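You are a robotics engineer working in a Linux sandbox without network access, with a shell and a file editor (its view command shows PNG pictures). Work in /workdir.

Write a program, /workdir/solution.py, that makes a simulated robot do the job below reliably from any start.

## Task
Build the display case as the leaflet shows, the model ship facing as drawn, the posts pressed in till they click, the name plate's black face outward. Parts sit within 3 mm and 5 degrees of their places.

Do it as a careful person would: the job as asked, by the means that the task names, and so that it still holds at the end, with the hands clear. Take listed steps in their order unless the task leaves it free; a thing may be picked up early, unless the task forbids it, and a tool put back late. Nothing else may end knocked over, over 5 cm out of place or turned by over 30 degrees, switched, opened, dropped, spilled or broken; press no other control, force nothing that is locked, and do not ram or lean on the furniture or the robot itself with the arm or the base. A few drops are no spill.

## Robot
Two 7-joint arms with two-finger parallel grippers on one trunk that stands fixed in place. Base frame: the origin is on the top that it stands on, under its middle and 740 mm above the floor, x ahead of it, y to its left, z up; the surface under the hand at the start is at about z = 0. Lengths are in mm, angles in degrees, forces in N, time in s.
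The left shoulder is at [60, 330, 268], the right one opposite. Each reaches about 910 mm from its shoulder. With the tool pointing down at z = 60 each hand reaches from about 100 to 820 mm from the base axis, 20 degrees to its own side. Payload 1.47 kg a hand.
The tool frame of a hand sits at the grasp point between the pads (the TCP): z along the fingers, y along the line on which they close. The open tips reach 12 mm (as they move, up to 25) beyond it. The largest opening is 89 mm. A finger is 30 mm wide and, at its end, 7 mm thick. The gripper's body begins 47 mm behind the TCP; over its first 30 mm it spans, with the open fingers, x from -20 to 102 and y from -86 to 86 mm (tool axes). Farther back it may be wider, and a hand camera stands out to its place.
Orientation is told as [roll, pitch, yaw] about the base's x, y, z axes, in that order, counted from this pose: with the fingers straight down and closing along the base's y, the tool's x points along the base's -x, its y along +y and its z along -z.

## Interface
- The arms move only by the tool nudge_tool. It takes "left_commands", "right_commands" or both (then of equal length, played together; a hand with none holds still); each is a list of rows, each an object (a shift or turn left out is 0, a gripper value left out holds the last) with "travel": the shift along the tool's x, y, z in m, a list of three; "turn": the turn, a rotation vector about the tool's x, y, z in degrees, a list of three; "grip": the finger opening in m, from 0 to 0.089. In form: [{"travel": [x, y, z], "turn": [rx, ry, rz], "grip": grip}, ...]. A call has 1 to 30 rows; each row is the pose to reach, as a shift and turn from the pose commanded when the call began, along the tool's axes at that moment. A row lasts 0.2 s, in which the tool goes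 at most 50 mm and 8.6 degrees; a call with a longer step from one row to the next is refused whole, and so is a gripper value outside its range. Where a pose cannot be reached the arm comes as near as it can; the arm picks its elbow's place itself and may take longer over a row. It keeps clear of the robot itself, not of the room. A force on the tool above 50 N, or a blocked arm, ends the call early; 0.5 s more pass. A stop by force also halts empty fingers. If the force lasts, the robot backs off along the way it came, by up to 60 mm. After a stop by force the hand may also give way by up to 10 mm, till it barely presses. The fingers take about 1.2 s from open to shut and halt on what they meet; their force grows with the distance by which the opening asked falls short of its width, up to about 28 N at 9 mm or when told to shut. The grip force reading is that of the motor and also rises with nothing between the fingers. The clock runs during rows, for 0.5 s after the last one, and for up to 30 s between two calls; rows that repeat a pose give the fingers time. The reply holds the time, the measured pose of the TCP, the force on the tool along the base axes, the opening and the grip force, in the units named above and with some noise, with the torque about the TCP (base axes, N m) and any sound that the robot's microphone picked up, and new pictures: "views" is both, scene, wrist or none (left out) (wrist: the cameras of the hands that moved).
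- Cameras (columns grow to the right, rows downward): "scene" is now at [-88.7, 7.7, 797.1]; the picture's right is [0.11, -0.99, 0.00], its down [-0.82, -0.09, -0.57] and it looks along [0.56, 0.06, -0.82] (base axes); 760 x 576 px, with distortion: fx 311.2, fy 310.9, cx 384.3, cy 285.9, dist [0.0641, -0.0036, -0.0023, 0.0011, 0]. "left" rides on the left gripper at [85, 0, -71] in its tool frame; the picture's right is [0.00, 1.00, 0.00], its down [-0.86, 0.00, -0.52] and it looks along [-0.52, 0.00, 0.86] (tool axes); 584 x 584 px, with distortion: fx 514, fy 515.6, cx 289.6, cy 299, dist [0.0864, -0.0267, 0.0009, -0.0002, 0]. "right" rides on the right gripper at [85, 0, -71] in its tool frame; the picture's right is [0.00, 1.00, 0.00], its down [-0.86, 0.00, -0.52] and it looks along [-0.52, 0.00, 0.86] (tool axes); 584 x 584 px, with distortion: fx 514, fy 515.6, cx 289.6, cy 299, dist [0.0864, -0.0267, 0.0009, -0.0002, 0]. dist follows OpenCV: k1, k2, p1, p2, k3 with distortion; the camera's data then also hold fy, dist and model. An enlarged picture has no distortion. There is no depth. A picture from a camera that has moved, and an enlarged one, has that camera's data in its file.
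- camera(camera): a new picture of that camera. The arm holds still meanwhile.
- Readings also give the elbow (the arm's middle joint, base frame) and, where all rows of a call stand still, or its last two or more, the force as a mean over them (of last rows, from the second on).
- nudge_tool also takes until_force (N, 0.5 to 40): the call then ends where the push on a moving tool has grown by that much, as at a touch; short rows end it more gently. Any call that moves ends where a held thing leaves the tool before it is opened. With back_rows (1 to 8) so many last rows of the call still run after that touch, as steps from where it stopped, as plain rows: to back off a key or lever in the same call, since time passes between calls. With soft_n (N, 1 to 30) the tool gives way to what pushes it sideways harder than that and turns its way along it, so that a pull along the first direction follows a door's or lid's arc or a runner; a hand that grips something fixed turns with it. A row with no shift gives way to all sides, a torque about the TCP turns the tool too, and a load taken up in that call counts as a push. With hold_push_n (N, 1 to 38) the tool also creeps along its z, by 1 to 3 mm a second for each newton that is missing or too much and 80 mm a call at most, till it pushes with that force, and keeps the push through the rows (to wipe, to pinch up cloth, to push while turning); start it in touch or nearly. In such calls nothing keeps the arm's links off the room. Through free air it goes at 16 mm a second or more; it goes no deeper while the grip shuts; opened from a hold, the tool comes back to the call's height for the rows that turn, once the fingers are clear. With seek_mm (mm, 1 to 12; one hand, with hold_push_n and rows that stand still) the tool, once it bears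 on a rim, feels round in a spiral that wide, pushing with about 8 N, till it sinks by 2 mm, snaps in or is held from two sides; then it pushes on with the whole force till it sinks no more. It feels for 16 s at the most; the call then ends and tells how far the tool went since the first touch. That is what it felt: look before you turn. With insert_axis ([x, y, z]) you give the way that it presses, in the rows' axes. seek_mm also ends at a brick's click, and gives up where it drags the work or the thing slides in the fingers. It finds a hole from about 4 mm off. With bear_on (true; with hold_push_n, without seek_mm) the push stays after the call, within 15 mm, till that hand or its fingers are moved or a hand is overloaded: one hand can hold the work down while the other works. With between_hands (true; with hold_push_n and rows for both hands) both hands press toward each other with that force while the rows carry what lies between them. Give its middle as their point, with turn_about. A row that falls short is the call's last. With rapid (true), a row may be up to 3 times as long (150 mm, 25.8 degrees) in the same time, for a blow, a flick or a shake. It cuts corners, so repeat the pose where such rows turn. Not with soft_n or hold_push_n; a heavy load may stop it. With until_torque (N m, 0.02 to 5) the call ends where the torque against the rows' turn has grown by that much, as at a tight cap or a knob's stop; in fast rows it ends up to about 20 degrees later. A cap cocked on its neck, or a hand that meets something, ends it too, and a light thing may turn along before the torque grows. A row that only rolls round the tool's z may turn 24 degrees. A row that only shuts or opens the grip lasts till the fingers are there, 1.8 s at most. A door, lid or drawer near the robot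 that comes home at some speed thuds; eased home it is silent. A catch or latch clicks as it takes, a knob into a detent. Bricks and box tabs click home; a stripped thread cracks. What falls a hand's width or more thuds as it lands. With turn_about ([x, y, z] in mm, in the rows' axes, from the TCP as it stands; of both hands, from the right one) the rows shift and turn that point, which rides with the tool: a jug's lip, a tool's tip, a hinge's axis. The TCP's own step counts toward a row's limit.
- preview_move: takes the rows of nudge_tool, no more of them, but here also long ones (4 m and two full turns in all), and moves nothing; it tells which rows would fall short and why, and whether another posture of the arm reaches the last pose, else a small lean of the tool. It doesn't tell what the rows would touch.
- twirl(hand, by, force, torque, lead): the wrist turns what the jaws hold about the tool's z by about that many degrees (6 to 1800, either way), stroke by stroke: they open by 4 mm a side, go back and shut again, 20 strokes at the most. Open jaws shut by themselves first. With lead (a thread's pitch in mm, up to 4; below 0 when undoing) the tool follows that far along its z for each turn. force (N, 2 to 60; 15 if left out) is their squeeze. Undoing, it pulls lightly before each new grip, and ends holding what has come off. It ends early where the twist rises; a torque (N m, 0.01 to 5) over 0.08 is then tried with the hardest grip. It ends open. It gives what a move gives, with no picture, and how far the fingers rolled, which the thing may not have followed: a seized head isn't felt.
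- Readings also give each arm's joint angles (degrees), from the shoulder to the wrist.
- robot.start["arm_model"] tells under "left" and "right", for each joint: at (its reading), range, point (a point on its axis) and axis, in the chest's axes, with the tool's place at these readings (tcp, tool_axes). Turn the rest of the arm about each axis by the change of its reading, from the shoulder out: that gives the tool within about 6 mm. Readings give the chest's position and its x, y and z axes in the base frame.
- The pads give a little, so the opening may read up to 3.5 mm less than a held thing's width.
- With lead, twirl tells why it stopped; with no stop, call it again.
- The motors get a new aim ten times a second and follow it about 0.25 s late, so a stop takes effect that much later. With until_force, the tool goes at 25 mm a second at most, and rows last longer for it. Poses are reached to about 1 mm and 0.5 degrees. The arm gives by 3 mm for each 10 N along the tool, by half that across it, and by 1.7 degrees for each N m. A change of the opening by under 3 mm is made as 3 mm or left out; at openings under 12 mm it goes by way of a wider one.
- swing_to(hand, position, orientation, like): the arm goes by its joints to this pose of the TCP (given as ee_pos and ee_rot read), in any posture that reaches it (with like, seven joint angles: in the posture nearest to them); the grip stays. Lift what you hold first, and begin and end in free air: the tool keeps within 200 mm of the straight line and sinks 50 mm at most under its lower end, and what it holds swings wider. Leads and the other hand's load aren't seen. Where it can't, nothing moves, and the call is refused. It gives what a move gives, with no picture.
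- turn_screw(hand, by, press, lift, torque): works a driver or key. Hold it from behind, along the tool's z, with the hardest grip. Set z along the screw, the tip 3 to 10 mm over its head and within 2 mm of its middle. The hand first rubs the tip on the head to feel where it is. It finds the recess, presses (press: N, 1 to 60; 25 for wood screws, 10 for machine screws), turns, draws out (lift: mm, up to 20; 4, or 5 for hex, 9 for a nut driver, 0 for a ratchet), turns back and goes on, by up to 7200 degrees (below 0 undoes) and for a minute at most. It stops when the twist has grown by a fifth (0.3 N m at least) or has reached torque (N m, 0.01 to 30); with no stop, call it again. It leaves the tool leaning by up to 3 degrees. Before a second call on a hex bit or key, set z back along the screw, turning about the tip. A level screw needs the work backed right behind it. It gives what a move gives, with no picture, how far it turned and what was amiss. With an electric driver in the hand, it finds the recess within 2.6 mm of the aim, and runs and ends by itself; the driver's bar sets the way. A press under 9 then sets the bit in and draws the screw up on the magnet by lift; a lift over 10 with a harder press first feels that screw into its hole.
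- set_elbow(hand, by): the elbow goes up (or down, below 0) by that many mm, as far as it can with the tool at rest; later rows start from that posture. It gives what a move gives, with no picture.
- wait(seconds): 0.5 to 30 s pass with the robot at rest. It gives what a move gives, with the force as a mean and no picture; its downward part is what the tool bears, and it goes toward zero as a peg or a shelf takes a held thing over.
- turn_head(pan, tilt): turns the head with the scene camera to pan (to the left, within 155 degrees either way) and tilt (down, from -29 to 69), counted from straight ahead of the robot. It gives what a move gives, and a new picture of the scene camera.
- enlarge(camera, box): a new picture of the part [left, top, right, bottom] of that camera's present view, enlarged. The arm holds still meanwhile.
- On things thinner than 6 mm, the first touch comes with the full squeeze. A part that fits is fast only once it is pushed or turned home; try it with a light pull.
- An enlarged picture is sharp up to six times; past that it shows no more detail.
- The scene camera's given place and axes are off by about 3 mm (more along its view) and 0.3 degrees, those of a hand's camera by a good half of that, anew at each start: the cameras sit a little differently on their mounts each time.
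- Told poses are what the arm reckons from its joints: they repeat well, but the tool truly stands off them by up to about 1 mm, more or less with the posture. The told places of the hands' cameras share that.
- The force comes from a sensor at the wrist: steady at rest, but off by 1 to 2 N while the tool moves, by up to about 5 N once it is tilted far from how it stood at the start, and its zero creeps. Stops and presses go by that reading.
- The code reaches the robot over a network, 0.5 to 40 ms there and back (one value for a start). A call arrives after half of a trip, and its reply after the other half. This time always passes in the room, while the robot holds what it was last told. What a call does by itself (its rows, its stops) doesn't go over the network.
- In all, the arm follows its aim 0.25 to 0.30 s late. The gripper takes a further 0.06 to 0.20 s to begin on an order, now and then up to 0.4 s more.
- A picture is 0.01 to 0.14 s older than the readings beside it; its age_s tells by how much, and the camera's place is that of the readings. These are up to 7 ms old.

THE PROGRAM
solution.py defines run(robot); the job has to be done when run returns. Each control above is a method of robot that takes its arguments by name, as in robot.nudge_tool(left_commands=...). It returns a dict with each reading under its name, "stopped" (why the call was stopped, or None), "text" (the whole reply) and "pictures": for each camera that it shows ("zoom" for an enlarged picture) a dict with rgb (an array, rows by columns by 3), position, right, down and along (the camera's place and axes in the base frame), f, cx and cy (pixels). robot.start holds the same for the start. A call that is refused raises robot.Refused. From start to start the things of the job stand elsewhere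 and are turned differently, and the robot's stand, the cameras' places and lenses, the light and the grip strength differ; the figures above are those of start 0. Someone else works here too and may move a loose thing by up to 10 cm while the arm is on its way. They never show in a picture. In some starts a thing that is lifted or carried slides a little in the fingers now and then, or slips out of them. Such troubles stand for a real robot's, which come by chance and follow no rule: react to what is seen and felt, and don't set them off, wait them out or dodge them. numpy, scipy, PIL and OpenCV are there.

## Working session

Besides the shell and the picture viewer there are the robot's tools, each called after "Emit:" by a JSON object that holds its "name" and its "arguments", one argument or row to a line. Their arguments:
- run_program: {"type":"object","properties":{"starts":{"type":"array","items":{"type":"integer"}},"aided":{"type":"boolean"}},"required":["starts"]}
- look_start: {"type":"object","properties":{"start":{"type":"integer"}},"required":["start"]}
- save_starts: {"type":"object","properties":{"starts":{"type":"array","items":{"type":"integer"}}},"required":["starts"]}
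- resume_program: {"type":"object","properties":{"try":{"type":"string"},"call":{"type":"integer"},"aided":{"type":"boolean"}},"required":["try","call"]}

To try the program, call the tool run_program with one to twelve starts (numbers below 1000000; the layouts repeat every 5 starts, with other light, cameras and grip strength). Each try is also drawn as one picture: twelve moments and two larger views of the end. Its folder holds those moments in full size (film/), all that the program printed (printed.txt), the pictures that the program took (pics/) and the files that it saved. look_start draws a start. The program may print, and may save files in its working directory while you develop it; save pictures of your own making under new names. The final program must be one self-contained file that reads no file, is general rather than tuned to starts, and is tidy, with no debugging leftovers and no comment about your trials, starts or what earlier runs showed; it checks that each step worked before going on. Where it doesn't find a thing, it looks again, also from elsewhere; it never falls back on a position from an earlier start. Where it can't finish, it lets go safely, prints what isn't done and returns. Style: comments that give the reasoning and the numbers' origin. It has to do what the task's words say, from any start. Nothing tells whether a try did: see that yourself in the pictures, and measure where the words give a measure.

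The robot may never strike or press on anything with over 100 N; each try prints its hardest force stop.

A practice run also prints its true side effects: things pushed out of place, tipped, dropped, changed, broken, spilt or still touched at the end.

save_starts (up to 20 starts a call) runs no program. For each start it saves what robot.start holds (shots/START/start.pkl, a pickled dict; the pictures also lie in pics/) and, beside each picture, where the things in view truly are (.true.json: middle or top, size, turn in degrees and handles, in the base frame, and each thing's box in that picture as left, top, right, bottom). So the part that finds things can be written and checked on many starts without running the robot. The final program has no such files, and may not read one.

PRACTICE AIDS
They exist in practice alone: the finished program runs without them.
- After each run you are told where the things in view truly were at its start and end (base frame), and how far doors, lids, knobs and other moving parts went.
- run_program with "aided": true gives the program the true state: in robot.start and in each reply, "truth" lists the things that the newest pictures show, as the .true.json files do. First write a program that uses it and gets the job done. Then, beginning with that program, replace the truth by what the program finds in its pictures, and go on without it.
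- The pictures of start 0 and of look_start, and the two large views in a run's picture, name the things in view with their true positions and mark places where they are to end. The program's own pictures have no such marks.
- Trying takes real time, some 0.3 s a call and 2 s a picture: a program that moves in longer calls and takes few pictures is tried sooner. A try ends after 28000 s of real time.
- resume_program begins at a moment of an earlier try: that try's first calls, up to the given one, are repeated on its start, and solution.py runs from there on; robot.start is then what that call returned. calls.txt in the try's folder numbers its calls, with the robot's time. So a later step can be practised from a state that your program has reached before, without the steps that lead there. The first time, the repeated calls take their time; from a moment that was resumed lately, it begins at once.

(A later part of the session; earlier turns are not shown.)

```bash
cd /workdir; cat dev/p3_see.py
```

```text
# ---------------------------------------------------------------- fitting edges to pictures

class View:
    """A picture with its camera."""

    def __init__(self, picture):
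        axes = np.array([picture["right"], picture["down"], picture["along"]], float).T
        self.T = pose(picture["position"], Rotation.from_matrix(axes).as_matrix())
        self.f = np.array([picture["f"], picture.get("fy") or picture["f"]])
        self.centre = np.array([picture["cx"], picture["cy"]])
        self.dist = picture.get("dist")
        self.doubt = 5.0        # mm by which the camera may stand off its told place, along its view
        self.blockers = []      # boxes in the base frame that hide what lies behind
        self.rgb = cv2.GaussianBlur(np.asarray(picture["rgb"], np.float32), (0, 0), 0.6)

    @property
    def eye(self):
        return self.T[:3, 3]

    def pixels(self, points, T=None):
        p = apply(inv(self.T if T is None else T), points)
        depth = np.maximum(p[..., 2], 1.0)
        x, y = np.clip(p[..., 0] / depth, -2, 2), np.clip(p[..., 1] / depth, -2, 2)
        if self.dist is not None:
            k1, k2, p1, p2 = self.dist[:4]
            r = x * x + y * y
            s = 1 + k1 * r + k2 * r * r
            x, y = (x * s + 2 * p1 * x * y + p2 * (r + 2 * x * x),
                    y * s + p1 * (r + 2 * y * y) + 2 * p2 * x * y)
        return np.stack([x, y], -1) * self.f + self.centre

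    def shows(self, points, margin=4, blockers=()):
        """Which points lie in the picture, with nothing known in front of them."""
        uv = self.pixels(points)
        seen = ((uv >= margin) & (uv <= np.array(self.rgb.shape[1::-1]) - 1 - margin)).all(-1)
        for T, low, high in [*self.blockers, *blockers]:
            eye = apply(inv(T), self.eye)
            ray = apply(inv(T), points) - eye
            ray[np.abs(ray) < 1e-9] = 1e-9
            a, b = (np.array(low) - eye) / ray, (np.array(high) - eye) / ray
            enter, leave = np.minimum(a, b).max(-1), np.maximum(a, b).min(-1)
            seen &= ~((enter < leave) & (enter < 1) & (leave > 0))
        return seen

    def slopes(self, blur):
        """The picture's edges as vectors of twice their angle, so that light-dark equals dark-light."""
        level = cv2.GaussianBlur(np.log(self.rgb + 20), (0, 0), blur)
        dx, dy = (cv2.Sobel(level, -1, *d) / 8 for d in ((1, 0), (0, 1)))
        return np.dstack([(dx * dx - dy * dy).mean(2), (2 * dx * dy).mean(2)])

    def flow(self):
        """The slopes, with strong and faint edges counting nearly alike."""
        flow = self.slopes(0.7)
        size = np.linalg.norm(flow, axis=2, keepdims=True) + 1e-12
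        return flow / size * np.sqrt(size) / (np.sqrt(size) + 3 * FAINT)

    def tinted(self):
        """The view without its brightness and with its tints six times as strong.

        Shadows and the racks' edges fade from it, and a clear pane stands out."""
        view = copy.copy(self)
        view.__dict__.pop("flow", None)
        level = cv2.GaussianBlur(np.log(self.rgb + 20), (0, 0), 1.0)
        view.rgb = 500 * np.exp(6 * (level - level.mean(2, keepdims=True)))
        return view

    def sample(self, uv, picture=None):
        grid = np.asarray(uv, np.float32).reshape(len(uv), -1, 2)
        values = cv2.remap(self.rgb if picture is None else picture, grid[..., 0], grid[..., 1], cv2.INTER_LINEAR,
                           borderMode=cv2.BORDER_REPLICATE)
        return values.reshape(np.shape(uv)[:-1] + (-1,))

    def colour(self, points):
        """Median colour at those of the points that show; None if hardly any do."""
        points = np.asarray(points, float)
        seen = self.shows(points)
        if seen.mean() < 0.3:
            return None
        return np.median(self.sample(self.pixels(points[seen])), axis=0)


def ring(points):
    return [(np.array(a, float), np.array(b, float)) for a, b in zip(points, [*points[1:], points[0]])]


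def frame_edges(x, y, half_x, half_y, z):
    return ring([(x + sx * half_x, y + sy * half_y, z) for sx, sy in ((-1, -1), (1, -1), (1, 1), (-1, 1))])


def box_edges(low, high, eye, outline_only=False):
    """The edges of a box that face the eye (given in the box's frame)."""
    bounds, edges = np.array([low, high], float), []
    facing = np.array([eye < bounds[0], eye > bounds[1]])
    for k, i, j in ((0, 1, 2), (1, 2, 0), (2, 0, 1)):
        for si in (0, 1):
            for sj in (0, 1):
                faces = int(facing[si, i]) + int(facing[sj, j])
                if faces == 1 or (faces == 2 and not outline_only):
                    ends = bounds.copy()
                    ends[:, i], ends[:, j] = bounds[si, i], bounds[sj, j]
                    edges.append((ends[0], ends[1]))
    return edges


def edge_points(view, T, shape, spacing=5.0):
    """Points along the shape's visible edges, some pixels apart, with the edges' directions.

    An edge gets 16 points at most, or a few long ones that lie on a wrong line would outvote the
    short ones that show it."""
    edges, solids = shape(apply(inv(T), view.eye))
    points, along = [np.zeros((0, 3))], [np.zeros((0, 3))]
    for a, b in edges:
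        length = np.linalg.norm(np.diff(view.pixels(apply(T, [a, b])), axis=0))
        n = int(min(length / spacing, 16))
        if n:
            points.append(a + (b - a) * (np.arange(n)[:, None] + 1) / (n + 1))
            along.append(np.tile((b - a) / np.linalg.norm(b - a), (n, 1)))
    points, along = np.vstack(points), np.vstack(along)
    # A solid is shrunk by 0.4 mm, or it would hide its own edges.
    own = [(T, np.array(low) + 0.4, np.array(high) - 0.4) for low, high in solids]
    seen = view.shows(apply(T, points), blockers=own)
    return points[seen], along[seen]


def projected(view, T, points, along):
    """The points' pixels, with the picture's directions along and across their edges."""
    uv = view.pixels(apply(T, points))
    tangent = view.pixels(apply(T, points + 0.5 * along)) - uv
    tangent /= np.linalg.norm(tangent, axis=1, keepdims=True) + 1e-9
    return uv, tangent, tangent[:, ::-1] * (1, -1)


def edge_match(view, T, points, along, reach):
    """For each model point the best picture edge across it: pixel, normal and strength."""
    uv, tangent, normal = projected(view, T, points, along)
    steps = np.arange(-np.ceil(reach) - 1.5, np.ceil(reach) + 1.6, 0.5)
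    grid = (uv[:, None, None] + steps[None, :, None, None] * normal[:, None, None]
            + np.arange(-2, 3)[None, None, :, None] * tangent[:, None, None])
    profile = view.sample(grid).mean(2)
    # Relative to the brightness an edge is equally strong in any light; 20 tames grain in the dark.
    profile /= profile.mean(1, keepdims=True) + 20
    slope = np.sqrt(((profile[:, 3:] - profile[:, :-3]) ** 2).mean(-1)) / 1.5
    steps = (steps[3:] + steps[:-3]) / 2
    peak = (slope[:, 1:-1] >= slope[:, :-2]) & (slope[:, 1:-1] > slope[:, 2:])
    worth = peak * np.sqrt(slope[:, 1:-1]) * np.exp(-0.5 * (steps[1:-1] / reach) ** 2)
    k, i = worth.argmax(1) + 1, np.arange(len(uv))
    left, top, right = slope[i, k - 1], slope[i, k], slope[i, k + 1]
    across = steps[k] + 0.25 * (right - left) / np.maximum(2 * top - left - right, 1e-6) * peak.any(1)
    return uv + across[:, None] * normal, normal, top * peak.any(1)


FAINT = 0.012       # least slope of an edge (share of the brightness per pixel); grain stays under it


def fit(views, T, shape, freedom, reaches=(5, 3, 2, 1.5), pivot=np.eye(4), lens=(0,) * 6, trust=0.0):
    """Shift and turn T till the shape's edges lie on those in the pictures.

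    freedom and lens are the expected sizes of the six corrections to the thing (in the frame
    pivot, which is given in the thing's) and to the camera's mount; reaches are the pixels to
    search in each round. Gives the pose, its support from 0 to 1, and the mount's correction.
    trust is the support that counts for a way of shifting of which the pictures show nothing."""
    sigma = np.array([*freedom, *lens], float)
    free, x = np.flatnonzero(sigma), np.zeros(12)

    def placed(x):
        return T @ pivot @ offset(x[:6]) @ inv(pivot)

    def misses(x):
        return np.concatenate([
            ((view.pixels(apply(placed(x), points), view.T @ offset(x[6:])) - uv) * normal).sum(1)
            for view, points, uv, normal, _ in matches])

    for reach in reaches:
        matches = []
        for view in views:
            moved = copy.copy(view)
            moved.T = view.T @ offset(x[6:])
            points, along = edge_points(moved, placed(x), shape)
            if len(points):
                matches.append((view, points, *edge_match(moved, placed(x), points, along, reach)))
        if sum(len(m[1]) for m in matches) < 12:
            return T, trust, np.eye(4)
        strength = np.concatenate([m[4] for m in matches])
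        miss = misses(x)
        J = np.array([(misses(x + 0.01 * np.eye(12)[k]) - miss) / 0.01 for k in free]).T
        step = np.zeros(len(free))
        for scale in np.array([1.0, 0.6, 0.35, 0.25, 0.25]) * reach:
            # Neighbouring points err alike, so each counts as if good to 1.5 px only.
            weight = np.minimum(strength / (4 * FAINT), 1) / (1 + ((miss + J @ step) / scale) ** 2) / 1.5 ** 2
            step = -np.linalg.solve(J.T @ (J * weight[:, None]) + np.diag(sigma[free] ** -2.0),
                                    J.T @ (weight * miss) + x[free] / sigma[free] ** 2)
        x[free] += step
    # The support is the share of points borne out, taken for the way of shifting that has least:
    # a thing that was pushed lengthwise still has its long edges in place.
    near = max(0.9, 0.25 * views[0].f[0] / np.linalg.norm(placed(x)[:3, 3] - views[0].eye))    # pixels, or 0.25 mm
    borne = (np.abs(miss + J @ step) < near) * np.clip((strength - FAINT) / (2 * FAINT), 0, 1)
    ways = J[:, :2] / (np.linalg.norm(J[:, :2], axis=1, keepdims=True) + 1e-9)
    shares = np.linalg.solve(ways.T @ ways + 2 * np.eye(2), ways.T @ (ways * borne[:, None]) + 2 * trust * np.eye(2))
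    return placed(x), np.linalg.eigvals(shares).real.min(), offset(x[6:])


def likeness(view, T, shape, shifts=np.zeros((1, 3))):
    """For each shift of T, how well (0 to 1) the picture's edges run along the shape's."""
    points, along = edge_points(view, T, shape, spacing=4.0)
    if not len(points):
        return np.zeros(len(shifts))
    nx, ny = projected(view, T, points, along)[2].T
    flow = view.sample(view.pixels(apply(T, points) + shifts[:, None]), view.flow)
    return np.maximum(flow[..., 0] * (nx * nx - ny * ny) + flow[..., 1] * 2 * nx * ny, 0).mean(1)


def sweep(view, poses, shape, ways, count=4):
    """The likeliest places of the shape: any of the poses, shifted by up to both ways (vectors, mm) to and fro."""
    step = 1.5 * np.linalg.norm(poses[0][:3, 3] - view.eye) / view.f[0]      # an edge is some 3 pixels wide
    shares = [np.linspace(-1, 1, 2 * int(np.ceil(np.linalg.norm(way) / step)) + 1) for way in ways]
    shifts = np.stack(np.meshgrid(*shares), -1).reshape(-1, 2) @ np.array(ways, float)
    scores = np.array([likeness(view, T, shape, shifts) for T in poses])
    best = []
    for _ in range(count):
        i, j = np.unravel_index(scores.argmax(), scores.shape)
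        best.append(shifted(poses[i], shifts[j]))
        scores[:, np.linalg.norm(shifts - shifts[j], axis=1) < 2.5 * step] = -1
    return best


def rectangles(view, half_x, half_y, z, middle, radius, count=4):
    """Likely poses (foot at height 0) of a level rectangle at height z, within radius of middle.

    The picture is redrawn as seen from above; for each turn the edges along the four sides of
    the rectangle are summed at all places at once."""
    span = radius + np.hypot(half_x, half_y)
    cell = max(span / 250, min(half_y / 8, 2.0))
    n = int(span / cell)
    steps = np.arange(-n, n + 1) * cell
    x, y = np.meshgrid(steps, steps)
    points = np.stack([x + middle[0], y + middle[1], np.full_like(x, z)], -1)
    shown = cv2.erode(view.shows(points).astype(np.float32), np.ones((3, 3)))
    plan = cv2.GaussianBlur(np.log(view.sample(view.pixels(points)) + 20), (0, 0), 0.8)
    found = []
    for yaw in np.arange(0, 90, 2.5):
        M = cv2.getRotationMatrix2D((n, n), float(yaw), 1)
        known, level = (cv2.warpAffine(a, M, x.shape) for a in (shown, plan))
        dx, dy = (np.sqrt(cv2.transform(cv2.Sobel(level, -1, *d) ** 2, np.ones((1, 3)) / 3)) / 8
                  for d in ((1, 0), (0, 1)))
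        # Edges count up to a slope of 0.05 a cell, so that a long faint one outweighs a short bright one.
        across_x = cv2.dilate(np.clip((dx - dy) / 0.05, 0, 1) * known, np.ones((1, 3)))
        across_y = cv2.dilate(np.clip((dy - dx) / 0.05, 0, 1) * known, np.ones((3, 1)))
        for a, b, quarter in ((half_x, half_y, 0), (half_y, half_x, 90)):
            a, b = round(a / cell), round(b / cell)

            def round_the_sides(of_x, of_y):
                of_x, of_y = cv2.blur(of_x, (1, 2 * b + 1)), cv2.blur(of_y, (2 * a + 1, 1))
                return (np.roll(of_x, a, 1) + np.roll(of_x, -a, 1) + np.roll(of_y, b, 0) + np.roll(of_y, -b, 0))

            score = round_the_sides(across_x, across_y) / (round_the_sides(known, known) + 1)
            score[np.hypot(x, y) > radius] = 0
            for _ in range(2):
                i, j = np.unravel_index(score.argmax(), score.shape)
                place = turned((0, 0, yaw))[:2, :2] @ (steps[j], steps[i]) + middle[:2]
                found.append((score[i, j], upright(*place, 0, yaw + quarter)))
                score[max(i - b // 2, 0):i + b // 2, max(j - b // 2, 0):j + b // 2] = 0
    best = []
    for score, T in sorted(found, key=lambda f: -f[0]):
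        if score > 0 and len(best) < count and all(
                gap(T, B)[0] > 5 * cell or abs(wrap(yaw_of(T) - yaw_of(B), 180)) > 9 for B in best):
            best.append(T)
    return best


def strange_edges(view, slopes, known):
    """The slopes as unit vectors, at 0.4 of that where they run along an edge of a known (pose, shape)."""
    flow = cv2.GaussianBlur(slopes, (0, 0), 1.0)
    flow /= np.linalg.norm(flow, axis=2, keepdims=True) + 2 * FAINT ** 2
    expected = np.zeros_like(flow)
    for T, shape in known:
        for a, b in shape(apply(inv(T), view.eye))[0]:
            uv = view.pixels(apply(T, np.linspace(a, b, 6)))
            angle = 2 * np.arctan2(*(uv[-1] - uv[0])[::-1])
            cv2.polylines(expected, [np.int32(uv.round())], False, (-np.cos(angle), -np.sin(angle)), 5)
    return flow * (1 - 0.6 * np.maximum((flow * expected).sum(2, keepdims=True), 0))


def edge_field(views, flows, points):
    """For each point in space a matrix M: d M d tells how well the pictures show an edge of direction d there."""
    def outer(a, b):
        return np.float32(a[..., :, None] * b[..., None, :]).reshape(*a.shape[:-1], 9)

    field, seen = 0, 1.0
    for view, flow in zip(views, flows):
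        ray = points - view.eye
        down = np.cross(ray, view.T[:3, 0])
        right = np.cross(down, ray)
        down, right = (way / np.linalg.norm(way, axis=-1, keepdims=True) for way in (down, right))
        shown = view.shows(points)[..., None]
        flow = view.sample(view.pixels(points), cv2.GaussianBlur(flow, (0, 0), 1.3)) * shown
        field = field + flow[..., :1] * (outer(down, down) - outer(right, right)) - 2 * flow[..., 1:] * outer(right, down)
        seen = seen + shown
    return np.float32(field / seen)


def hunt(views, flows, shape, middle, attitudes, around, radius=105.0, count=25):
    """Likely poses of a shape that lies in one of the attitudes, with its middle within radius of around.

    Space is cut into cells of 3 mm. For each attitude the field is summed along the shape's edges,
    at all places at once that have its lowest point up to 27 mm over the table."""
    cell, levels, pad = 3.0, 10, 30
    n = int(radius / cell)
    steps = np.arange(-n - pad, n + pad + 1) * cell
    z, x, y = np.meshgrid(np.arange(levels + 2 * pad) * cell, steps + around[0], steps + around[1], indexing="ij")
    grid = np.stack([x, y, z], -1)
    field = np.array([edge_field(views, flows, layer) for layer in grid]).transpose(3, 0, 1, 2).copy()
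    best = np.zeros((levels + pad, 2 * n + 1, 2 * n + 1), np.float32)
    which = np.zeros(best.shape, int)
    for k, R in enumerate(attitudes):
        cells = {}      # by the direction of the edge that runs through them
        for view in views:
            for a, b in (np.array(shape(R.T @ (view.eye - around) + middle)[0]) - middle) @ R.T / cell:
                length = np.linalg.norm(b - a)
                shares = np.linspace(0, 1, 2 * int(np.clip(length / 2, 1, 10)) + 1)[1::2, None]
                way = tuple((np.outer(b - a, b - a).ravel() / length ** 2).round(2))
                cells.setdefault(way, set()).update(map(tuple, np.int32((a + (b - a) * shares).round()).tolist()))
        heights = [h for group in cells.values() for _, _, h in group]
        low, score = -min(heights), 0
        for way, group in cells.items():
            along = np.tensordot(np.float32(way), field[:, :levels + low + max(heights)], 1)
            total = sum(along[low + h:, pad + i:, pad + j:][:levels, :2 * n + 1, :2 * n + 1] for i, j, h in group)
            # A geometric mean, so that edges of all directions must be there, not just a long line.
            score = score + np.log(np.maximum(total / len(group), 0) + 0.02) * len(group) ** 0.5
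        score = np.exp(score / sum(len(group) ** 0.5 for group in cells.values()))
        which[low:low + levels][score > best[low:low + levels]] = k
        best[low:low + levels] = np.maximum(best[low:low + levels], score)
    best *= 1 - 0.3 * np.hypot(*np.meshgrid(steps[pad:-pad], steps[pad:-pad])) / radius     # in doubt, the nearer one
    found = []
    for _ in range(count):
        h, i, j = np.unravel_index(best.argmax(), best.shape)
        found.append(pose(grid[h, pad + i, pad + j], attitudes[which[h, i, j]]) @ pose(-middle))
        best[max(h - 2, 0):h + 3, max(i - 2, 0):i + 3, max(j - 2, 0):j + 3] = 0
    return found


def hone(views, T, shape, middle, spread):
    """A fit that is free in all six ways, from a pose that may be off by spread (mm and degrees).

    fit alone would take a neighbouring edge for the right one. So random poses are tried first,
    in rounds that narrow down, on pictures that get sharper."""
    random = np.random.default_rng(0)
    for scale in 0.7 ** np.arange(6):
        tries = random.normal(size=(400, 6)) * spread * scale
        axes = T[:3, :3] @ turned(tries[:, 3:])
        score = np.zeros(len(tries))
        for view in views:
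            points, along = edge_points(view, T, shape)
            if len(points):
                nx, ny = projected(view, T, points, along)[2].T
                uv = view.pixels((points - middle) @ axes.swapaxes(1, 2) + apply(T, middle) + tries[:, None, :3])
                flow = view.sample(uv, cv2.GaussianBlur(view.flow, (0, 0), 2.5 * scale))
                score += (flow[..., 0] * (nx * nx - ny * ny) + flow[..., 1] * 2 * nx * ny).sum(1)
        step = tries[np.argsort(-score)[:4]].mean(0)
        T = pose(apply(T, middle) + step[:3], T[:3, :3] @ turned(step[3:])) @ pose(-middle)
    return fit(views, T, shape, (2, 2, 2, 3, 3, 3), (3, 2, 1.5), inv(T) @ pose(apply(T, middle)))[:2]


def glassiness(views, T, shape, middle):
    """The share of the outline where tinted views are as much bluer within as a clear pane makes them.

    That is by about 0.3; a green tray on the table differs by 1.6."""
    steps = [0.0]
    for view in views:
        points, along = edge_points(view, T, shape)
        if len(points):
            uv, _, normal = projected(view, T, points, along)
            inward = 2.5 * normal * np.sign(((view.pixels(apply(T, middle)) - uv) * normal).sum(1, keepdims=True))
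            steps += list(np.log(view.sample(uv + inward) / view.sample(uv - inward)) @ (-1, 0, 1))
    return np.mean(np.abs(np.array(steps) - 0.45) < 0.35)
```

```bash
cd /workdir; cat dev/p4_parts.py
```

```text
# ---------------------------------------------------------------- the kit
# Sizes are in mm, measured on the kit's parts in pictures from several sides. Each thing's frame
# lies in the middle of its foot, x along its length. A shape takes the eye's place in that frame
# and gives the edges to be seen from there and the boxes of the thing that may hide them.

def chain(*points):
    return ring(points)[:-1]


def crosswise(half_y, *profile):
    """Edges along y at these (x, z)."""
    return [chain((x, -half_y, z), (x, half_y, z))[0] for x, z in profile]


HOLES = [(-62, 49), (62, 49), (-62, -35), (62, -35)]        # in the plinth, whose front is at -y
SOCKETS = (-72, -24, 24, 72)        # along the post rack
POST_RACK = boxed(86, 12, 5, 20, y=112)
PANE_RACKS = [boxed(half, 7, 5, top, y=y) for y, half, top in
              ((85, 64.5, 21), (42, 64.5, 21), (-1, 44.5, 21), (-44, 44.5, 21), (-87, 36, 15))]


def plinth_shape(eye):
    return box_edges(*boxed(80, 67, 0, 22), eye), []


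def plinth_marks(eye):
    """The slot and the holes, which tell the plinth's front from its back."""
    holes = [edge for x, y in HOLES for edge in frame_edges(x, y, 5.5, 5.5, 22)]
    return frame_edges(0, -56, 31, 2.3, 22) + holes, []


def rack_shape(racks, slots):
    return lambda eye: ([edge for rack in racks for edge in box_edges(*rack, eye)] + slots, racks)


def tray_shape(half_x, half_y, racks):
    """The rim is under 3 mm thick; with both its edges in the shape, neither is taken for the other."""
    def shape(eye):
        rim = box_edges(*boxed(half_x, half_y, 0, 9), eye, outline_only=True)
        edges, solids = racks(eye)
        return rim + frame_edges(0, 0, half_x - 2.8, half_y - 2.8, 9) + edges, solids
    return shape


def posts_in_rack(eye):
    return [edge for x in SOCKETS for edge in box_edges(*boxed(7, 7, 20, 110, x, 112), eye, outline_only=True)], []


def ship_shape(eye):
    """The ship's nose points along x."""
    edges = crosswise(8, (-32, 48.1), (16, 48.1), (25.6, 37.5), (40.1, 30.7)) + crosswise(14, (-32, 28.9))
    edges += frame_edges(0, 0, 16, 16, 4.5) + (crosswise(14, (-32, 26)) if eye[0] < -32 else [])
    for s in (-1, 1):
        y = 8 * s
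        edges += chain((-32, y, 28.9), (-32, y, 48.1), (16, y, 48.1), (25.6, y, 37.5), (40.1, y, 30.7))
        edges += chain((-15, 24 * s, 27.8), (16, y, 27.8))          # the wing
        aside = np.cross((1, 0, 0), eye - (0, 19.3 * s, 32.5))      # a round engine's outline shifts with the eye
        for by in (4 * aside / np.linalg.norm(aside), -4 * aside / np.linalg.norm(aside)):
            edges += chain(by + (-32, 19.3 * s, 32.5), by + (-20, 19.3 * s, 32.5))
    hull = [boxed(24, 8, 26, 48, x=-8), boxed(4.8, 8, 28, 37.5, x=20.8), boxed(12, 8, 27, 30.5, x=28),
            boxed(5, 2, 47, 60, x=-28)]
    wings = [boxed(8.5, 24, 26, 28, x=-23.5), boxed(5, 21, 26, 28, x=-10), boxed(6, 15, 26, 28, x=1)]
    return edges, hull + wings


def post_shape(eye):
    """A square peg, a grooved shaft, and a top of four bevelled prongs round a core."""
    shaft = boxed(7, 7, 12, 101)
    edges = frame_edges(0, 0, 3, 3, 104) + frame_edges(0, 0, 5, 5, 0.6)
    edges += [(a, b) for a, b in box_edges(*shaft, eye, outline_only=True) if a[2] != b[2]]
    for x in (-1, 1):
        for y in (-1, 1):
            edges += chain((3 * x, 6 * y, 104), (6 * x, 6 * y, 104), (6 * x, 3 * y, 104))
            for z in (12, 101):
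                edges += chain((2 * x, 7 * y, z), (7 * x, 7 * y, z)) if eye[1] * y > 7 else []
                edges += chain((7 * x, 2 * y, z), (7 * x, 7 * y, z)) if eye[0] * x > 7 else []
    return edges, [shaft, boxed(5, 5, 0, 13), boxed(6, 6, 100, 104)]


def fallen_post_shape(eye):
    """Seen from the side, the faces mirror what is round them; the grooves and the peg stand out."""
    edges, solids = post_shape(eye)
    edges += [(a, b) for a, b in box_edges(*boxed(5, 5, 0.6, 12), eye, outline_only=True) if a[2] != b[2]]
    for side in (-1, 1):
        for lip in (-1.8, 1.8):
            edges += chain((7 * side, lip, 12), (7 * side, lip, 101)) if eye[0] * side > 7 + abs(eye[1]) / 3 else []
            edges += chain((lip, 7 * side, 12), (lip, 7 * side, 101)) if eye[1] * side > 7 + abs(eye[0]) / 3 else []
    return edges, solids


def plate_shape(eye):
    """A brass plate with bevelled edges and, on its front (-y), a black label."""
    edges = box_edges(*boxed(29.8, 1.3, 0.2, 24), eye, outline_only=True)
    label = ring([(-28.1, -1.5, 10), (28.1, -1.5, 10), (28.1, -1.5, 22), (-28.1, -1.5, 22)])
    return edges + (label if eye[1] < -1.5 else []), []


def lid_shape(eye):
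    """A dark skirt, seen through the clear top, and a round knob."""
    edges = box_edges(*boxed(73, 53, 0, 7), eye, outline_only=True)
    for a, b in frame_edges(0, 0, 70, 50, 0):
        z = 0 if eye @ (a + b) < (a + b) @ (a + b) / 2 else 7      # a wall's inner face shows down to its foot
        edges.append((a + z * UP, b + z * UP))
    knob = ring([(10.8 * np.cos(t), 10.8 * np.sin(t), 29.6) for t in np.radians(np.arange(0, 360, 30))])
    return edges + knob, [boxed(9, 9, 9, 29)]


def fingers(T, width):
    """Boxes round all that the two fingers hide from their hand's camera."""
    return [(T, *boxed(15.5, thick / 2, -100, fingertip(width) - back, y=side * (width / 2 + thick / 2 + 0.5)))
            for side in (-1, 1) for thick, back in ((8, -1), (17, 19), (60, 50))]


def walls(half_x, half_y, thick, high):
    return ([boxed(half_x, thick / 2, 0, high, y=side * (half_y - thick / 2)) for side in (-1, 1)]
            + [boxed(thick / 2, half_y, 0, high, x=side * (half_x - thick / 2)) for side in (-1, 1)])


@dataclasses.dataclass(eq=False)
class Thing:
    """Something on the table."""
    name: str
    shape: object
    solids: list                # boxes round what is not clear
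    top: tuple = None           # a level rectangle to find it by: half sizes, x of its middle, height
    marks: object = None        # a shape that tells its front from its back
    give: float = 0.5           # how far the height of its foot is in doubt
    holder: object = None       # the arm, tray or plinth that holds it, if any does
    local: object = None        # its pose in the holder's frame, else in the base frame

    @property
    def T(self):
        return self.local if self.holder is None else self.holder.T @ self.local


@dataclasses.dataclass(eq=False)
class Part(Thing):
    """A part of the case."""
    grasps: list = None         # the usual tool poses in its frame
    width: float = 0.0          # its size between the fingers in these
    seats: list = None          # its equally good poses in the plinth's frame
    depth: float = 0.0          # how deep it enters a seat
    # For taking it up where it has fallen:
    body: tuple = None          # a box round its main piece
    across: tuple = ()          # the axes along which the fingers can close on that anywhere
    spares: tuple = ()          # more grasps by which it can be seated
    tilts: list = None          # how it may lie: degrees about its x and y
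    outline: object = None      # its shape then, if that differs

    def __post_init__(self):
        self.home = self.holder, self.local
        self.middle = np.mean(self.body, 0)
        self.outline = self.outline or self.shape
        self.opening = min(self.width + 20, 72)
        # Carried at this height, its foot clears the posts by 35 mm (a slide may take 20 of them),
        # and the open fingers clear the lid's knob.
        self.clear = max(149 + self.grasps[0][2, 3], 195)
        self.rest = None            # the pose from which it was taken
        self.lost = False           # it is not where it was thought to be
        self.seat = None            # the seat that it is on its way to
        self.misses = 0             # how often it has landed on that seat's rim
        self.placed = False         # let go in that seat
        self.down = False           # felt to be all the way in

    def flipped(self, T, axis):
        """The pose T turned half round one of the part's axes, through its middle."""
        return T @ pose(self.middle, turned(180 * np.eye(3)[axis])) @ pose(-self.middle)


def make_kit():
    """The plinth, the two trays, and the parts in the leaflet's order."""
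    def tray(name, half_x, half_y, racks, slots, marks=None):
        inside = rack_shape(racks, slots)
        solids = [boxed(half_x, half_y, 0, 5), *walls(half_x, half_y, 2.8, 9), *racks]
        return Thing(name, tray_shape(half_x, half_y, inside), solids, (half_x, half_y, 0, 9), marks or inside)

    plinth = Thing("plinth", plinth_shape, [boxed(80, 67, 0, 22)], (80, 67, 0, 22), plinth_marks, give=0)
    post_tray = tray("post tray", 110, 140, [POST_RACK],
                     [edge for x in SOCKETS for edge in frame_edges(x, 112, 5.2, 5.2, 20)], posts_in_rack)
    pane_tray = tray("pane tray", 100, 125, PANE_RACKS,
                     [edge for low, high in PANE_RACKS for edge in frame_edges(0, low[1] + 7, high[0] - 5.8, 1.8, high[2])])

    # The closed fingers reach 25 mm past the TCP. Each grip is as deep as the part allows, so
    # that it can slide a little and still be held.
    def from_above(x, z, yaws, leans=(0,)):
        return [hand_down(x, 0, z, yaw, lean) for yaw in yaws for lean in leans]

    def post(x, hole):
        body = boxed(7, 7, 0, 104)
        return Part("post", post_shape, [body], holder=post_tray, local=pose((x, 112, 8)),
                    grasps=from_above(0, 92, (90, 270)), width=14,
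                    seats=[upright(*hole, 10, yaw) for yaw in (0, 90, 180, 270)], depth=12,
                    body=body, across=(0, 1), spares=from_above(0, 92, (0, 180)),
                    tilts=[(tilt, 0) for tilt in range(0, 91, 10)], outline=fallen_post_shape)

    def pane(name, half, rack_y, x, y, yaw, clear=True):
        """The hand's camera sees a held pane only edge-on, so it has no shape and goes by its rack."""
        body = boxed(half, 1.5, 0, 90)
        return Part(name, None, [] if clear else [body], holder=pane_tray, local=pose((0, rack_y, 8)),
                    grasps=from_above(0, 78, (0, 180)), width=3,
                    seats=[upright(x, y, 22, yaw + turn) for turn in (0, 180)], depth=92,
                    body=body, across=(0, 1) if half < 42 else (1,),
                    tilts=[(tilt, 0) for tilt in range(0, 91, 10)] + [(tilt, by) for tilt in (70, 80, 90) for by in (-10, 10)],
                    outline=lambda eye: (box_edges(*body, eye, outline_only=True), []))

    # Knocked over, the ship rests on its nose, 49 degrees down.
    ship = Part("ship", ship_shape, [boxed(40, 24, 24, 38), boxed(34, 8, 24, 60), boxed(16, 16, 0, 24)], (24, 8, -8, 48),
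                grasps=from_above(3, 56, (0, 180)), width=16, seats=[upright(0, 7, 16, 0)], depth=6,
                body=boxed(34, 8, 24, 48), spares=from_above(3, 56, (0, 180), (-25, 25)), tilts=[(0, 0), (0, 49)])
    lid = Part("lid", lid_shape, [*walls(73, 53, 5, 9), boxed(11, 11, 9, 30)], (73, 53, 0, 7),
               grasps=from_above(0, 38, (90, 270, 0, 180)), width=22,
               seats=[upright(0, 7, 107, yaw) for yaw in (0, 180)], depth=7,
               body=boxed(73, 53, 0, 10), tilts=[(0, 0), (9, 0), (0, 9)])
    # The plate is taken by its ends, with the wrist leaning 15 degrees to the black face's side (-y):
    # that keeps the gripper's body 10 mm off the lid and the fingertips 7 mm off the front pane.
    plate = Part("name plate", plate_shape, [boxed(30, 1.5, 0, 24)], holder=pane_tray, local=pose((0, -87, 8)),
                 grasps=[backed(hand_down(0, -4, 11.4, 90, 15), 21)], width=60, seats=[upright(0, -56, 14, 0)], depth=8,
                 body=boxed(30, 1.5, 0, 24), across=(0, 1, 2),
                 tilts=[(tilt, by) for tilt in (0, 30, 60, 90) for by in (-15, 0, 15)])
    parts = [ship, *map(post, SOCKETS, HOLES),
             pane("star backdrop", 58.5, 85, 0, 49, 0, clear=False),
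             pane("narrow pane", 38.5, -1, 62, 7, 90), pane("narrow pane", 38.5, -44, -62, 7, 90),
             pane("wide pane", 58.5, 42, 0, -35, 0), lid, plate]
    return plinth, post_tray, pane_tray, parts
```

```bash
cd /workdir; head -c 29000 dev/p5_job.py
```

```text
# ---------------------------------------------------------------- the job

SURE, DOUBTFUL, FAIR = 0.55, 0.42, 0.3      # support of a fit: beyond doubt, worth a wider search, the least that counts
ASIDE = [(0, 0), (0, 1.2), (0, -1.2), (1.2, 0), (-1.2, 0), (0, 2.4), (0, -2.4)]     # a mouth leads in from 1.2 mm off
PADS = pose((0, 0, 10))     # the middle of the pads' contact, about which a held part tips


def outlook(hand, point, height):
    """A pose at this height, turned like hand, that has the point in clear view.

    The camera sees from 2 degrees off the fingers' direction to 37, where the fingertips begin."""
    T = hand_down(0, 0, height, yaw_of(hand) + 180)
    eye, ray = apply(T, MOUNT[:3, 3]), T[:3, :3] @ turned((0, -22, 0)) @ UP
    return shifted(T, point - eye - ray * (point[2] - eye[2]) / ray[2])


class Builder:
    def __init__(self, robot):
        self.robot = robot
        self.arms = [Arm(robot, "left"), Arm(robot, "right")]
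        self.arm = None         # the arm that is out over the table; the other one is parked
        self.plinth, self.post_tray, self.pane_tray, self.parts = make_kit()

    @property
    def held(self):
        return next((part for part in self.parts if self.arm and part.holder is self.arm), None)

    # -- finding things

    def loaded_shape(self, thing):
        """The thing's shape, hidden where the parts that stand in it are in the way."""
        load = [np.sort(apply(part.local, box), axis=0) + [[-1.5], [1.5]]
                for part in self.parts if part.holder is thing for box in part.solids]

        def shape(eye):
            edges, solids = thing.shape(eye)
            return edges, solids + load
        return shape

    def floor(self, point):
        """The height of what a loose part stands on there: a tray's floor or the table."""
        for tray in (self.post_tray, self.pane_tray):
            if tray.T is not None and (np.abs(apply(inv(tray.T), point)[:2]) < tray.top[:2]).all():
                return 5.0
        return 0.0

    def settle(self, thing, view, T, span=20.0):
        """The best fit of a standing thing within span mm of T, and its support."""
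        shape = self.loaded_shape(thing)
        if thing.holder is None:
            T = at_height(T, self.floor(T[:3, 3]) if isinstance(thing, Part) else 0.0)
        poses = [T @ upright(0, 0, 0, turn) for turn in (-1.6, -0.8, 0, 0.8, 1.6)]
        fits = [fit([view], rough, shape, (2, 2, thing.give, 0, 0, 1), (3, 2, 1.5), lens=(0, 0, view.doubt, 0, 0, 0))[:2]
                for rough in (T, *sweep(view, poses, shape, span * np.eye(3)[:2]))]
        return max(fits, key=lambda found: found[1] - 0.008 * gap(found[0], T)[0])     # in doubt, the nearer one

    def search(self, thing, view, middle, radius):
        """Fits of a standing thing within radius of middle, as (pose, support, worth), the best first."""
        half_x, half_y, x, z = thing.top
        foot = self.floor(middle) if isinstance(thing, Part) else 0.0
        found = []
        for rough in rectangles(view, half_x, half_y, foot + z, middle, radius):
            ways = []
            for turn in (0, 180):
                T, support = self.settle(thing, view, rough @ upright(0, 0, 0, turn) @ pose((-x, 0, 0)), span=5)
                as_before = thing.T is not None and gap(T, thing.T)[1] < 45
                ways.append((T, support, likeness(view, T, thing.marks or thing.shape)[0] + 0.08 * as_before))
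            T, support, marks = max(ways, key=lambda way: way[1] + 2 * way[2])
            found.append((T, support, support + marks))
        return sorted(found, key=lambda f: -f[2]) or [(pose(middle), 0.0, 0.0)]

    def scene(self, close_on=None, radius=0.0):
        """The scene camera's picture, or the part of it that shows radius mm round a point."""
        view = View(self.robot.camera(camera="scene")["pictures"]["scene"])
        if close_on is None:
            return view
        size = np.array(view.rgb.shape[1::-1])
        # A box of under 130 pixels would be enlarged beyond what is sharp.
        half = np.clip(radius * view.f[0] / np.linalg.norm(close_on - view.eye) * 1.2, 65, size.min() / 2)
        middle = np.clip(view.pixels(close_on), half, size - half)
        box = [int(edge) for edge in (*(middle - half), *(middle + half))]
        return View(self.robot.enlarge(camera="scene", box=box)["pictures"]["zoom"])

    def survey(self, thing, middle, radius):
        """Find a thing with the scene camera, turning the head if the present view fails."""
        if self.arm:
            self.park(self.arm)
        size = np.hypot(*thing.top[:2])
        toward = np.degrees(np.arctan2(middle[1], middle[0]))
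        for pan in (None, toward, toward + 30, toward - 30):
            if pan is not None:
                self.robot.turn_head(pan=float(pan), tilt=55.0)
            # A wide search is only rough, so each place that comes near the best gets an enlarged picture.
            wide = self.search(thing, self.scene(middle if radius < 300 else None, radius + size), middle, radius)
            close = [self.search(thing, self.scene(T[:3, 3], size + 40), T[:3, 3], 25)[0]
                     for T, _, worth in wide if worth > wide[0][2] - 0.3]
            T, support, _ = max(close, key=lambda found: found[2])
            if support > DOUBTFUL:
                thing.holder, thing.local = None, T
                return
        raise Mishap(f"the {thing.name} is nowhere to be seen")

    def look(self):
        """A picture of the working hand's camera; a held part's pose is brought up to date by it."""
        view, part = self.arm.look(), self.held
        if part:
            self.follow(part, view)
            view.blockers += [(part.T, np.array(low) - 2, np.array(high) + 2) for low, high in part.solids]
        return view

    def follow(self, part, view):
        """Fit the held part: it may have slid down between the pads, or tipped about them."""
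        if part.shape is None:
            return
        pads = raised(self.arm.T @ PADS, 0)
        spins = np.arange(-12, 12.1, 1.5) if part.name == "lid" else [0]        # the lid's knob is round

        def fitted(T, reaches):
            # One picture tells little along its line of sight; what settles that is that things slide downward.
            freedom = (0.35, 0.5, 1.5, 0.3, 0.8, 2 if len(spins) > 1 else 0.3)
            T, support, _ = fit([view], T, part.shape, freedom, reaches, inv(T) @ pads)
            return T, support - 0.003 * sum(gap(T, part.T))

        T, support = fitted(part.T, (6, 4, 2.5, 1.5, 1.5))
        for aside, tips in ((2, np.arange(-9, 9.1, 1.0)), (15, np.arange(-24, 24.1, 1.5))):
            if support < (SURE if aside == 2 else DOUBTFUL):
                poses = [pads @ offset((0, 0, 9, 0, tip, 0)) @ upright(0, 0, 0, spin) @ inv(pads) @ part.T
                         for tip in tips for spin in (spins if aside == 2 else [0])]
                rough = sweep(view, poses, part.shape, (aside * pads[:3, 0], 17 * UP), count=6)
                T, support = max((T, support), *(fitted(R, (3, 2, 1.5, 1.5)) for R in rough), key=lambda f: f[1])
        if support > FAIR:
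            part.local = inv(self.arm.T) @ T

    def locate(self, thing, hand, at, height):
        """Look at the thing from above, with its point at in clear view, and take its pose from that.

        Someone may have moved it by 100 mm; then it is sought, and looked at anew."""
        for _ in range(5):
            self.travel(outlook(hand, apply(thing.T, at), height), height)
            view = self.look()
            T, support = self.settle(thing, view, thing.T)
            if support < SURE:
                T, support = max((T, support), self.search(thing, view, thing.T[:3, 3], 125)[0][:2], key=lambda f: f[1])
            if support < FAIR:
                self.survey(thing, thing.T[:3, 3], 200)
                continue
            moved, angle = gap(T, thing.T)
            thing.local = T
            if moved < 15 and angle < 10:
                return view
        raise Mishap(f"the {thing.name} is not seen clearly")

    def still_there(self, thing, view):
        """Whether a closer picture, which shows only a part of the thing, agrees with its pose."""
        shape = self.loaded_shape(thing)
        T, support, _ = fit([view], thing.T, shape, (0.3, 0.3, 0.3, 0, 0, 0.1), (3, 2, 1.5), trust=1.0)
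        if support > SURE and gap(T, thing.T)[0] < 1.0:
            thing.local = at_height(T, thing.T[2, 3])
            return True
        return fit([view], thing.T, shape, (0.8, 0.8, 0.8, 0, 0, 0.2), (6, 4, 2.5), trust=1.0)[1] > FAIR

    def calibrate(self):
        """Find the hand camera's true mount, which is off by up to 4 mm.

        The hand turns over the plinth: an error of the mount turns with it, the plinth does not."""
        arm, plinth = self.arm, self.plinth
        for _ in range(3):
            ahead = arm.bearing(plinth.T) + 180
            hands = [hand_down(*plinth.T[:2, 3], 200, ahead + turn) for turn in (-110, 0, 110)]
            views = [self.locate(plinth, hand, (0, 0, 22), 200) for hand in hands]
            T, support, fix = fit(views, plinth.T, self.loaded_shape(plinth), (30, 30, 0.1, 0.05, 0.05, 20),
                                  (14, 8, 5, 3, 2, 1.5), lens=(2, 2, 2, 0.2, 0.2, 0.2))
            if support > SURE:
                plinth.local = upright(*T[:2, 3], 0, yaw_of(T))
                arm.mount, arm.calibrated = arm.mount @ fix, True
                return
        raise Mishap(f"the {arm.side} hand's views of the plinth do not agree")

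    # -- moving about

    def travel(self, T, height):
        """Go to T: straight if it is near, else up to height, across, and down."""
        arm = self.arm
        out, over = raised(arm.aim, height), raised(T, height)
        if np.linalg.norm((out - over)[:2, 3]) > 10 or gap(out, over)[1] > 8:
            arm.go(out)
            arm.go(over)
        arm.go(T)

    def park(self, arm):
        """Out to the side, clear of the other arm and of the scene camera's view."""
        arm.go(raised(arm.aim, 200))
        T = hand_down(450, arm.sign * 420, 330, 180)
        if self.held and arm is self.arm:
            arm.go(at_height(arm.aim, max(arm.z, self.held.clear)))
            arm.go(T)
        else:
            self.swing(arm, T)

    @staticmethod
    def swing(arm, T):
        """A swing may sag by 50 mm, so it starts where the fingers would still clear the case."""
        arm.go(raised(arm.aim, 225))
        arm.swing(T)

    def plan(self, part):
        """The arm, the grasp and the seat: what is in easy reach, by the arm at work if it is near enough."""
        def cost(choice):
            arm, grasp, seat = choice
            ends = [part.T @ grasp, self.plinth.T @ seat @ grasp]
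            poses = ends + [raised(T, part.clear) for T in ends]
            poses += [outlook(T, at, max(part.clear, 225)) for T, at in zip(ends, (part.T[:3, 3], self.plinth.T[:3, 3]))]
            reach = max(np.linalg.norm((T[:3, 3] - arm.shoulder)[:2]) for T in ends)
            twist = sum(abs(wrap(yaw_of(T) - arm.bearing(T))) for T in ends)
            return 50 * max(12 - min(map(arm.ease, poses)), 0) + reach - 100 * (arm is self.arm) + twist / 10

        return min(((arm, grasp, seat) for arm in self.arms for grasp in part.grasps for seat in part.seats), key=cost)

    def take_turn(self, arm):
        if self.arm is not arm:
            if self.arm:
                self.park(self.arm)
            self.arm = arm
        if not arm.calibrated:
            self.calibrate()

    # -- the steps for one part

    def pick(self, part, grasp):
        arm, stand = self.arm, part.holder or part
        height = max(part.clear, 225)
        arm.grip(part.opening)
        self.swing(arm, outlook(part.T @ grasp, part.T[:3, 3], height))
        self.locate(stand, part.T @ grasp, (inv(stand.T) @ part.T)[:3, 3], height)
        self.travel(backed(part.T @ grasp, 45), part.clear)
        view = self.look()
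        T = part.T
        if part.shape:
            if part.holder in (self.post_tray, self.pane_tray):
                view.blockers += [(stand.T, *rack) for rack in stand.shape(UP)[1]]
            T, support = self.settle(part, view, T, span=5)
            if support < FAIR:
                raise Mishap(f"the {part.name} is not where it was")
        elif not self.still_there(stand, view):
            raise Mishap(f"the {stand.name} is not where it was")
        else:
            T = part.T
        if part.name == "name plate" and not self.black_face_shows(T, view):
            part.local = part.local @ upright(0, 0, 0, 180)
            raise Mishap("the name plate's black face is on the other side")
        G = T @ grasp
        arm.line(backed(G, 40))
        if arm.touch(G, 8) and gap(arm.T, G)[0] > 3:
            raise Mishap(f"the fingers met something on the way to the {part.name}")
        arm.grip(0)
        if abs(arm.width - part.width) > 2:
            raise Mishap(f"the fingers closed to {arm.width} mm, not on the {part.name}")
        # The pads centre the part and square it to them; only its place along them is as found.
        off = inv(arm.T) @ G
        part.holder, part.local = arm, offset((off[0, 3], 0, off[2, 3], 0, turn_of(off)[1], 0)) @ inv(grasp)
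        arm.line(shifted(arm.aim, 20 * UP), step=8)

    @staticmethod
    def black_face_shows(T, view):
        """The label fills the plate's upper half. Brass has some 70 % more red than blue in the sum of both."""
        red, _, blue = view.colour(apply(T, [(x, -1.5, z) for x in range(-26, 27, 2) for z in (13, 15, 17, 19, 21)]))
        return (red - blue) / (red + blue + 10) < 0.4

    def seated(self, part):
        """The hand's pose that has the held part in its seat; after each miss, a little to another side."""
        return self.plinth.T @ part.seat @ pose((*ASIDE[part.misses % len(ASIDE)], 0)) @ inv(part.local)

    def carry(self, part):
        """Bring the part to 4 mm over its seat's mouth."""
        arm = self.arm
        for _ in range(3):
            self.locate(self.plinth, self.seated(part), (0, 0, 22), max(part.clear, 225))
            # The leaning hand comes in along its fingers, under the lid's edge; 25 mm leave room for a slide.
            self.travel(backed(shifted(self.seated(part), UP * (part.depth + 4)), 25), part.clear)
            if self.still_there(self.plinth, self.look()):
                break
        arm.touch(shifted(self.seated(part), UP * (part.depth + 4)), 4)

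    def insert(self, part):
        """Lower the part till it bears. One that lands on the mouth's bevel is led in by a firmer push."""
        arm, clicks = self.arm, self.arm.clicks
        enough = 4.0 if part.name == "post" else 2.5        # a post bears on its catch 1 to 2.5 mm over its seat

        def short():
            return arm.z - self.seated(part)[2, 3]

        for force in (5, 8, 12) if part.shape else (5, 7):      # more would tip a pane, unseen, in the fingers
            if short() > enough:
                arm.touch(shifted(self.seated(part), -4 * UP), force, step=3)
        if short() > enough:
            self.look()     # it may only have slid in the fingers
        # A pane that went most of the way is in its grooves, and pressing on its top will tell the rest.
        if short() > (enough if part.shape else 35):
            part.misses += 1
            raise Mishap(f"the {part.name} stops {short():.0f} mm over its seat")
        part.down = abs(short()) < enough
        if part.name == "post":
            for force in (14, 18, 22):
                if arm.clicks == clicks:
                    arm.press(force)
            part.down = arm.clicks > clicks

    def release(self, part):
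        arm = self.arm
        arm.grip(part.opening)
        part.holder, part.local, part.placed = self.plinth, part.seat, True
        arm.line(backed(arm.aim, 45), step=15)

    def press_home(self, part):
        """Press on the part's top with the shut fingertips, which also tells its height."""
        arm, clicks = self.arm, self.arm.clicks
        top = 104 if part.name == "post" else 90
        T = hand_down(*apply(part.T, (0, 0, top + 25.1)), yaw_of(arm.aim) + 180)
        arm.go(at_height(arm.aim, T[2, 3] + 35))
        arm.grip(0)
        arm.go(shifted(T, 35 * UP))
        arm.touch(shifted(T, -4 * UP), 6)
        if part.name == "post":
            for force in (16, 22, 30):
                if arm.clicks == clicks:
                    arm.press(force)
        over = arm.z - T[2, 3]
        arm.line(shifted(arm.aim, 20 * UP), step=15)
        if abs(over) > 2.5:
            raise Mishap(f"the {part.name} does not go home")
        part.down = True

    def inspect(self, part):
        """See that a part sits in its seat (the task allows 3 mm and 5 degrees); if not, it is to be taken again."""
        for plinth_moved in (False, True):
            view = self.locate(self.plinth, self.arm.aim, (0, 0, 22), 225) if plinth_moved else self.look()
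            T = self.settle(part, view, part.T, span=12)[0]
            T, support, _ = fit([view], T, part.shape, (2, 2, 1, 1, 1, 2), (3, 2, 1.5))
            far, angle = gap(T, part.T)
            if support > FAIR and far < 2.5 and angle < 4:
                return
        part.placed = False
        raise Mishap(f"the {part.name} is not seen in its seat")

    def fit_in(self, part):
        if not part.placed:
            if not self.held:
                arm, grasp, part.seat = self.plan(part)
                self.take_turn(arm)
                self.pick(part, grasp)
            self.carry(part)
            self.insert(part)
            self.release(part)
        if not part.down:
            self.press_home(part)
        if part.name in ("ship", "lid", "name plate"):
            self.inspect(part)

    def recover(self, part):
        """Get into a state from which the part can be tried again."""
        arm = self.arm
        if self.held and abs(arm.width - part.width) < 2:
            arm.go(shifted(arm.aim, UP * min(part.depth + 5, max(part.clear - arm.z, 0))), step=10)
            return
        if self.held:
            last = part.T
            rack, place = part.home
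            if rack is None:
                part.holder, part.local = None, upright(*last[:2, 3], 0, yaw_of(last))
            elif np.linalg.norm((last - rack.T @ place)[:2, 3]) < 5:
                part.holder, part.local = part.home
            else:
                arm.grip(part.opening)
                self.look()
                part.holder = None
                self.park(arm)
                self.scene(last[:3, 3] * (1, 1, 0), 300)
                raise Mishap("lost")
        if arm:
            arm.grip(part.opening)
            arm.go(raised(arm.aim, part.clear))

    def build(self):
        for arm in self.arms:
            arm.go(at_height(arm.aim, 340))     # over the leaflet, which is 265 mm high
            self.park(arm)
        for thing in (self.plinth, self.post_tray, self.pane_tray):
            self.survey(thing, np.array([480.0, 0, 0]), 650)
        for part in self.parts:
            if part.T is None:
                self.survey(part, self.post_tray.T[:3, 3], 220)
        # Each hand that has work to do is calibrated while the plinth is bare; the first to work goes last.
        needed = [self.plan(part)[0] for part in self.parts]
        for arm in sorted(set(needed), key=needed.index, reverse=True):
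            self.take_turn(arm)
        for part in self.parts:
            for tries_left in reversed(range(9)):
                try:
                    self.fit_in(part)
                    break
                except Mishap as mishap:
                    print(f"{part.name}: {mishap}")
                    if not tries_left:
                        raise
                    self.recover(part)
        self.park(self.arm)


def run(robot):
    builder = Builder(robot)
    try:
        builder.build()
    except Mishap as mishap:
        print("Not done:", mishap)
```

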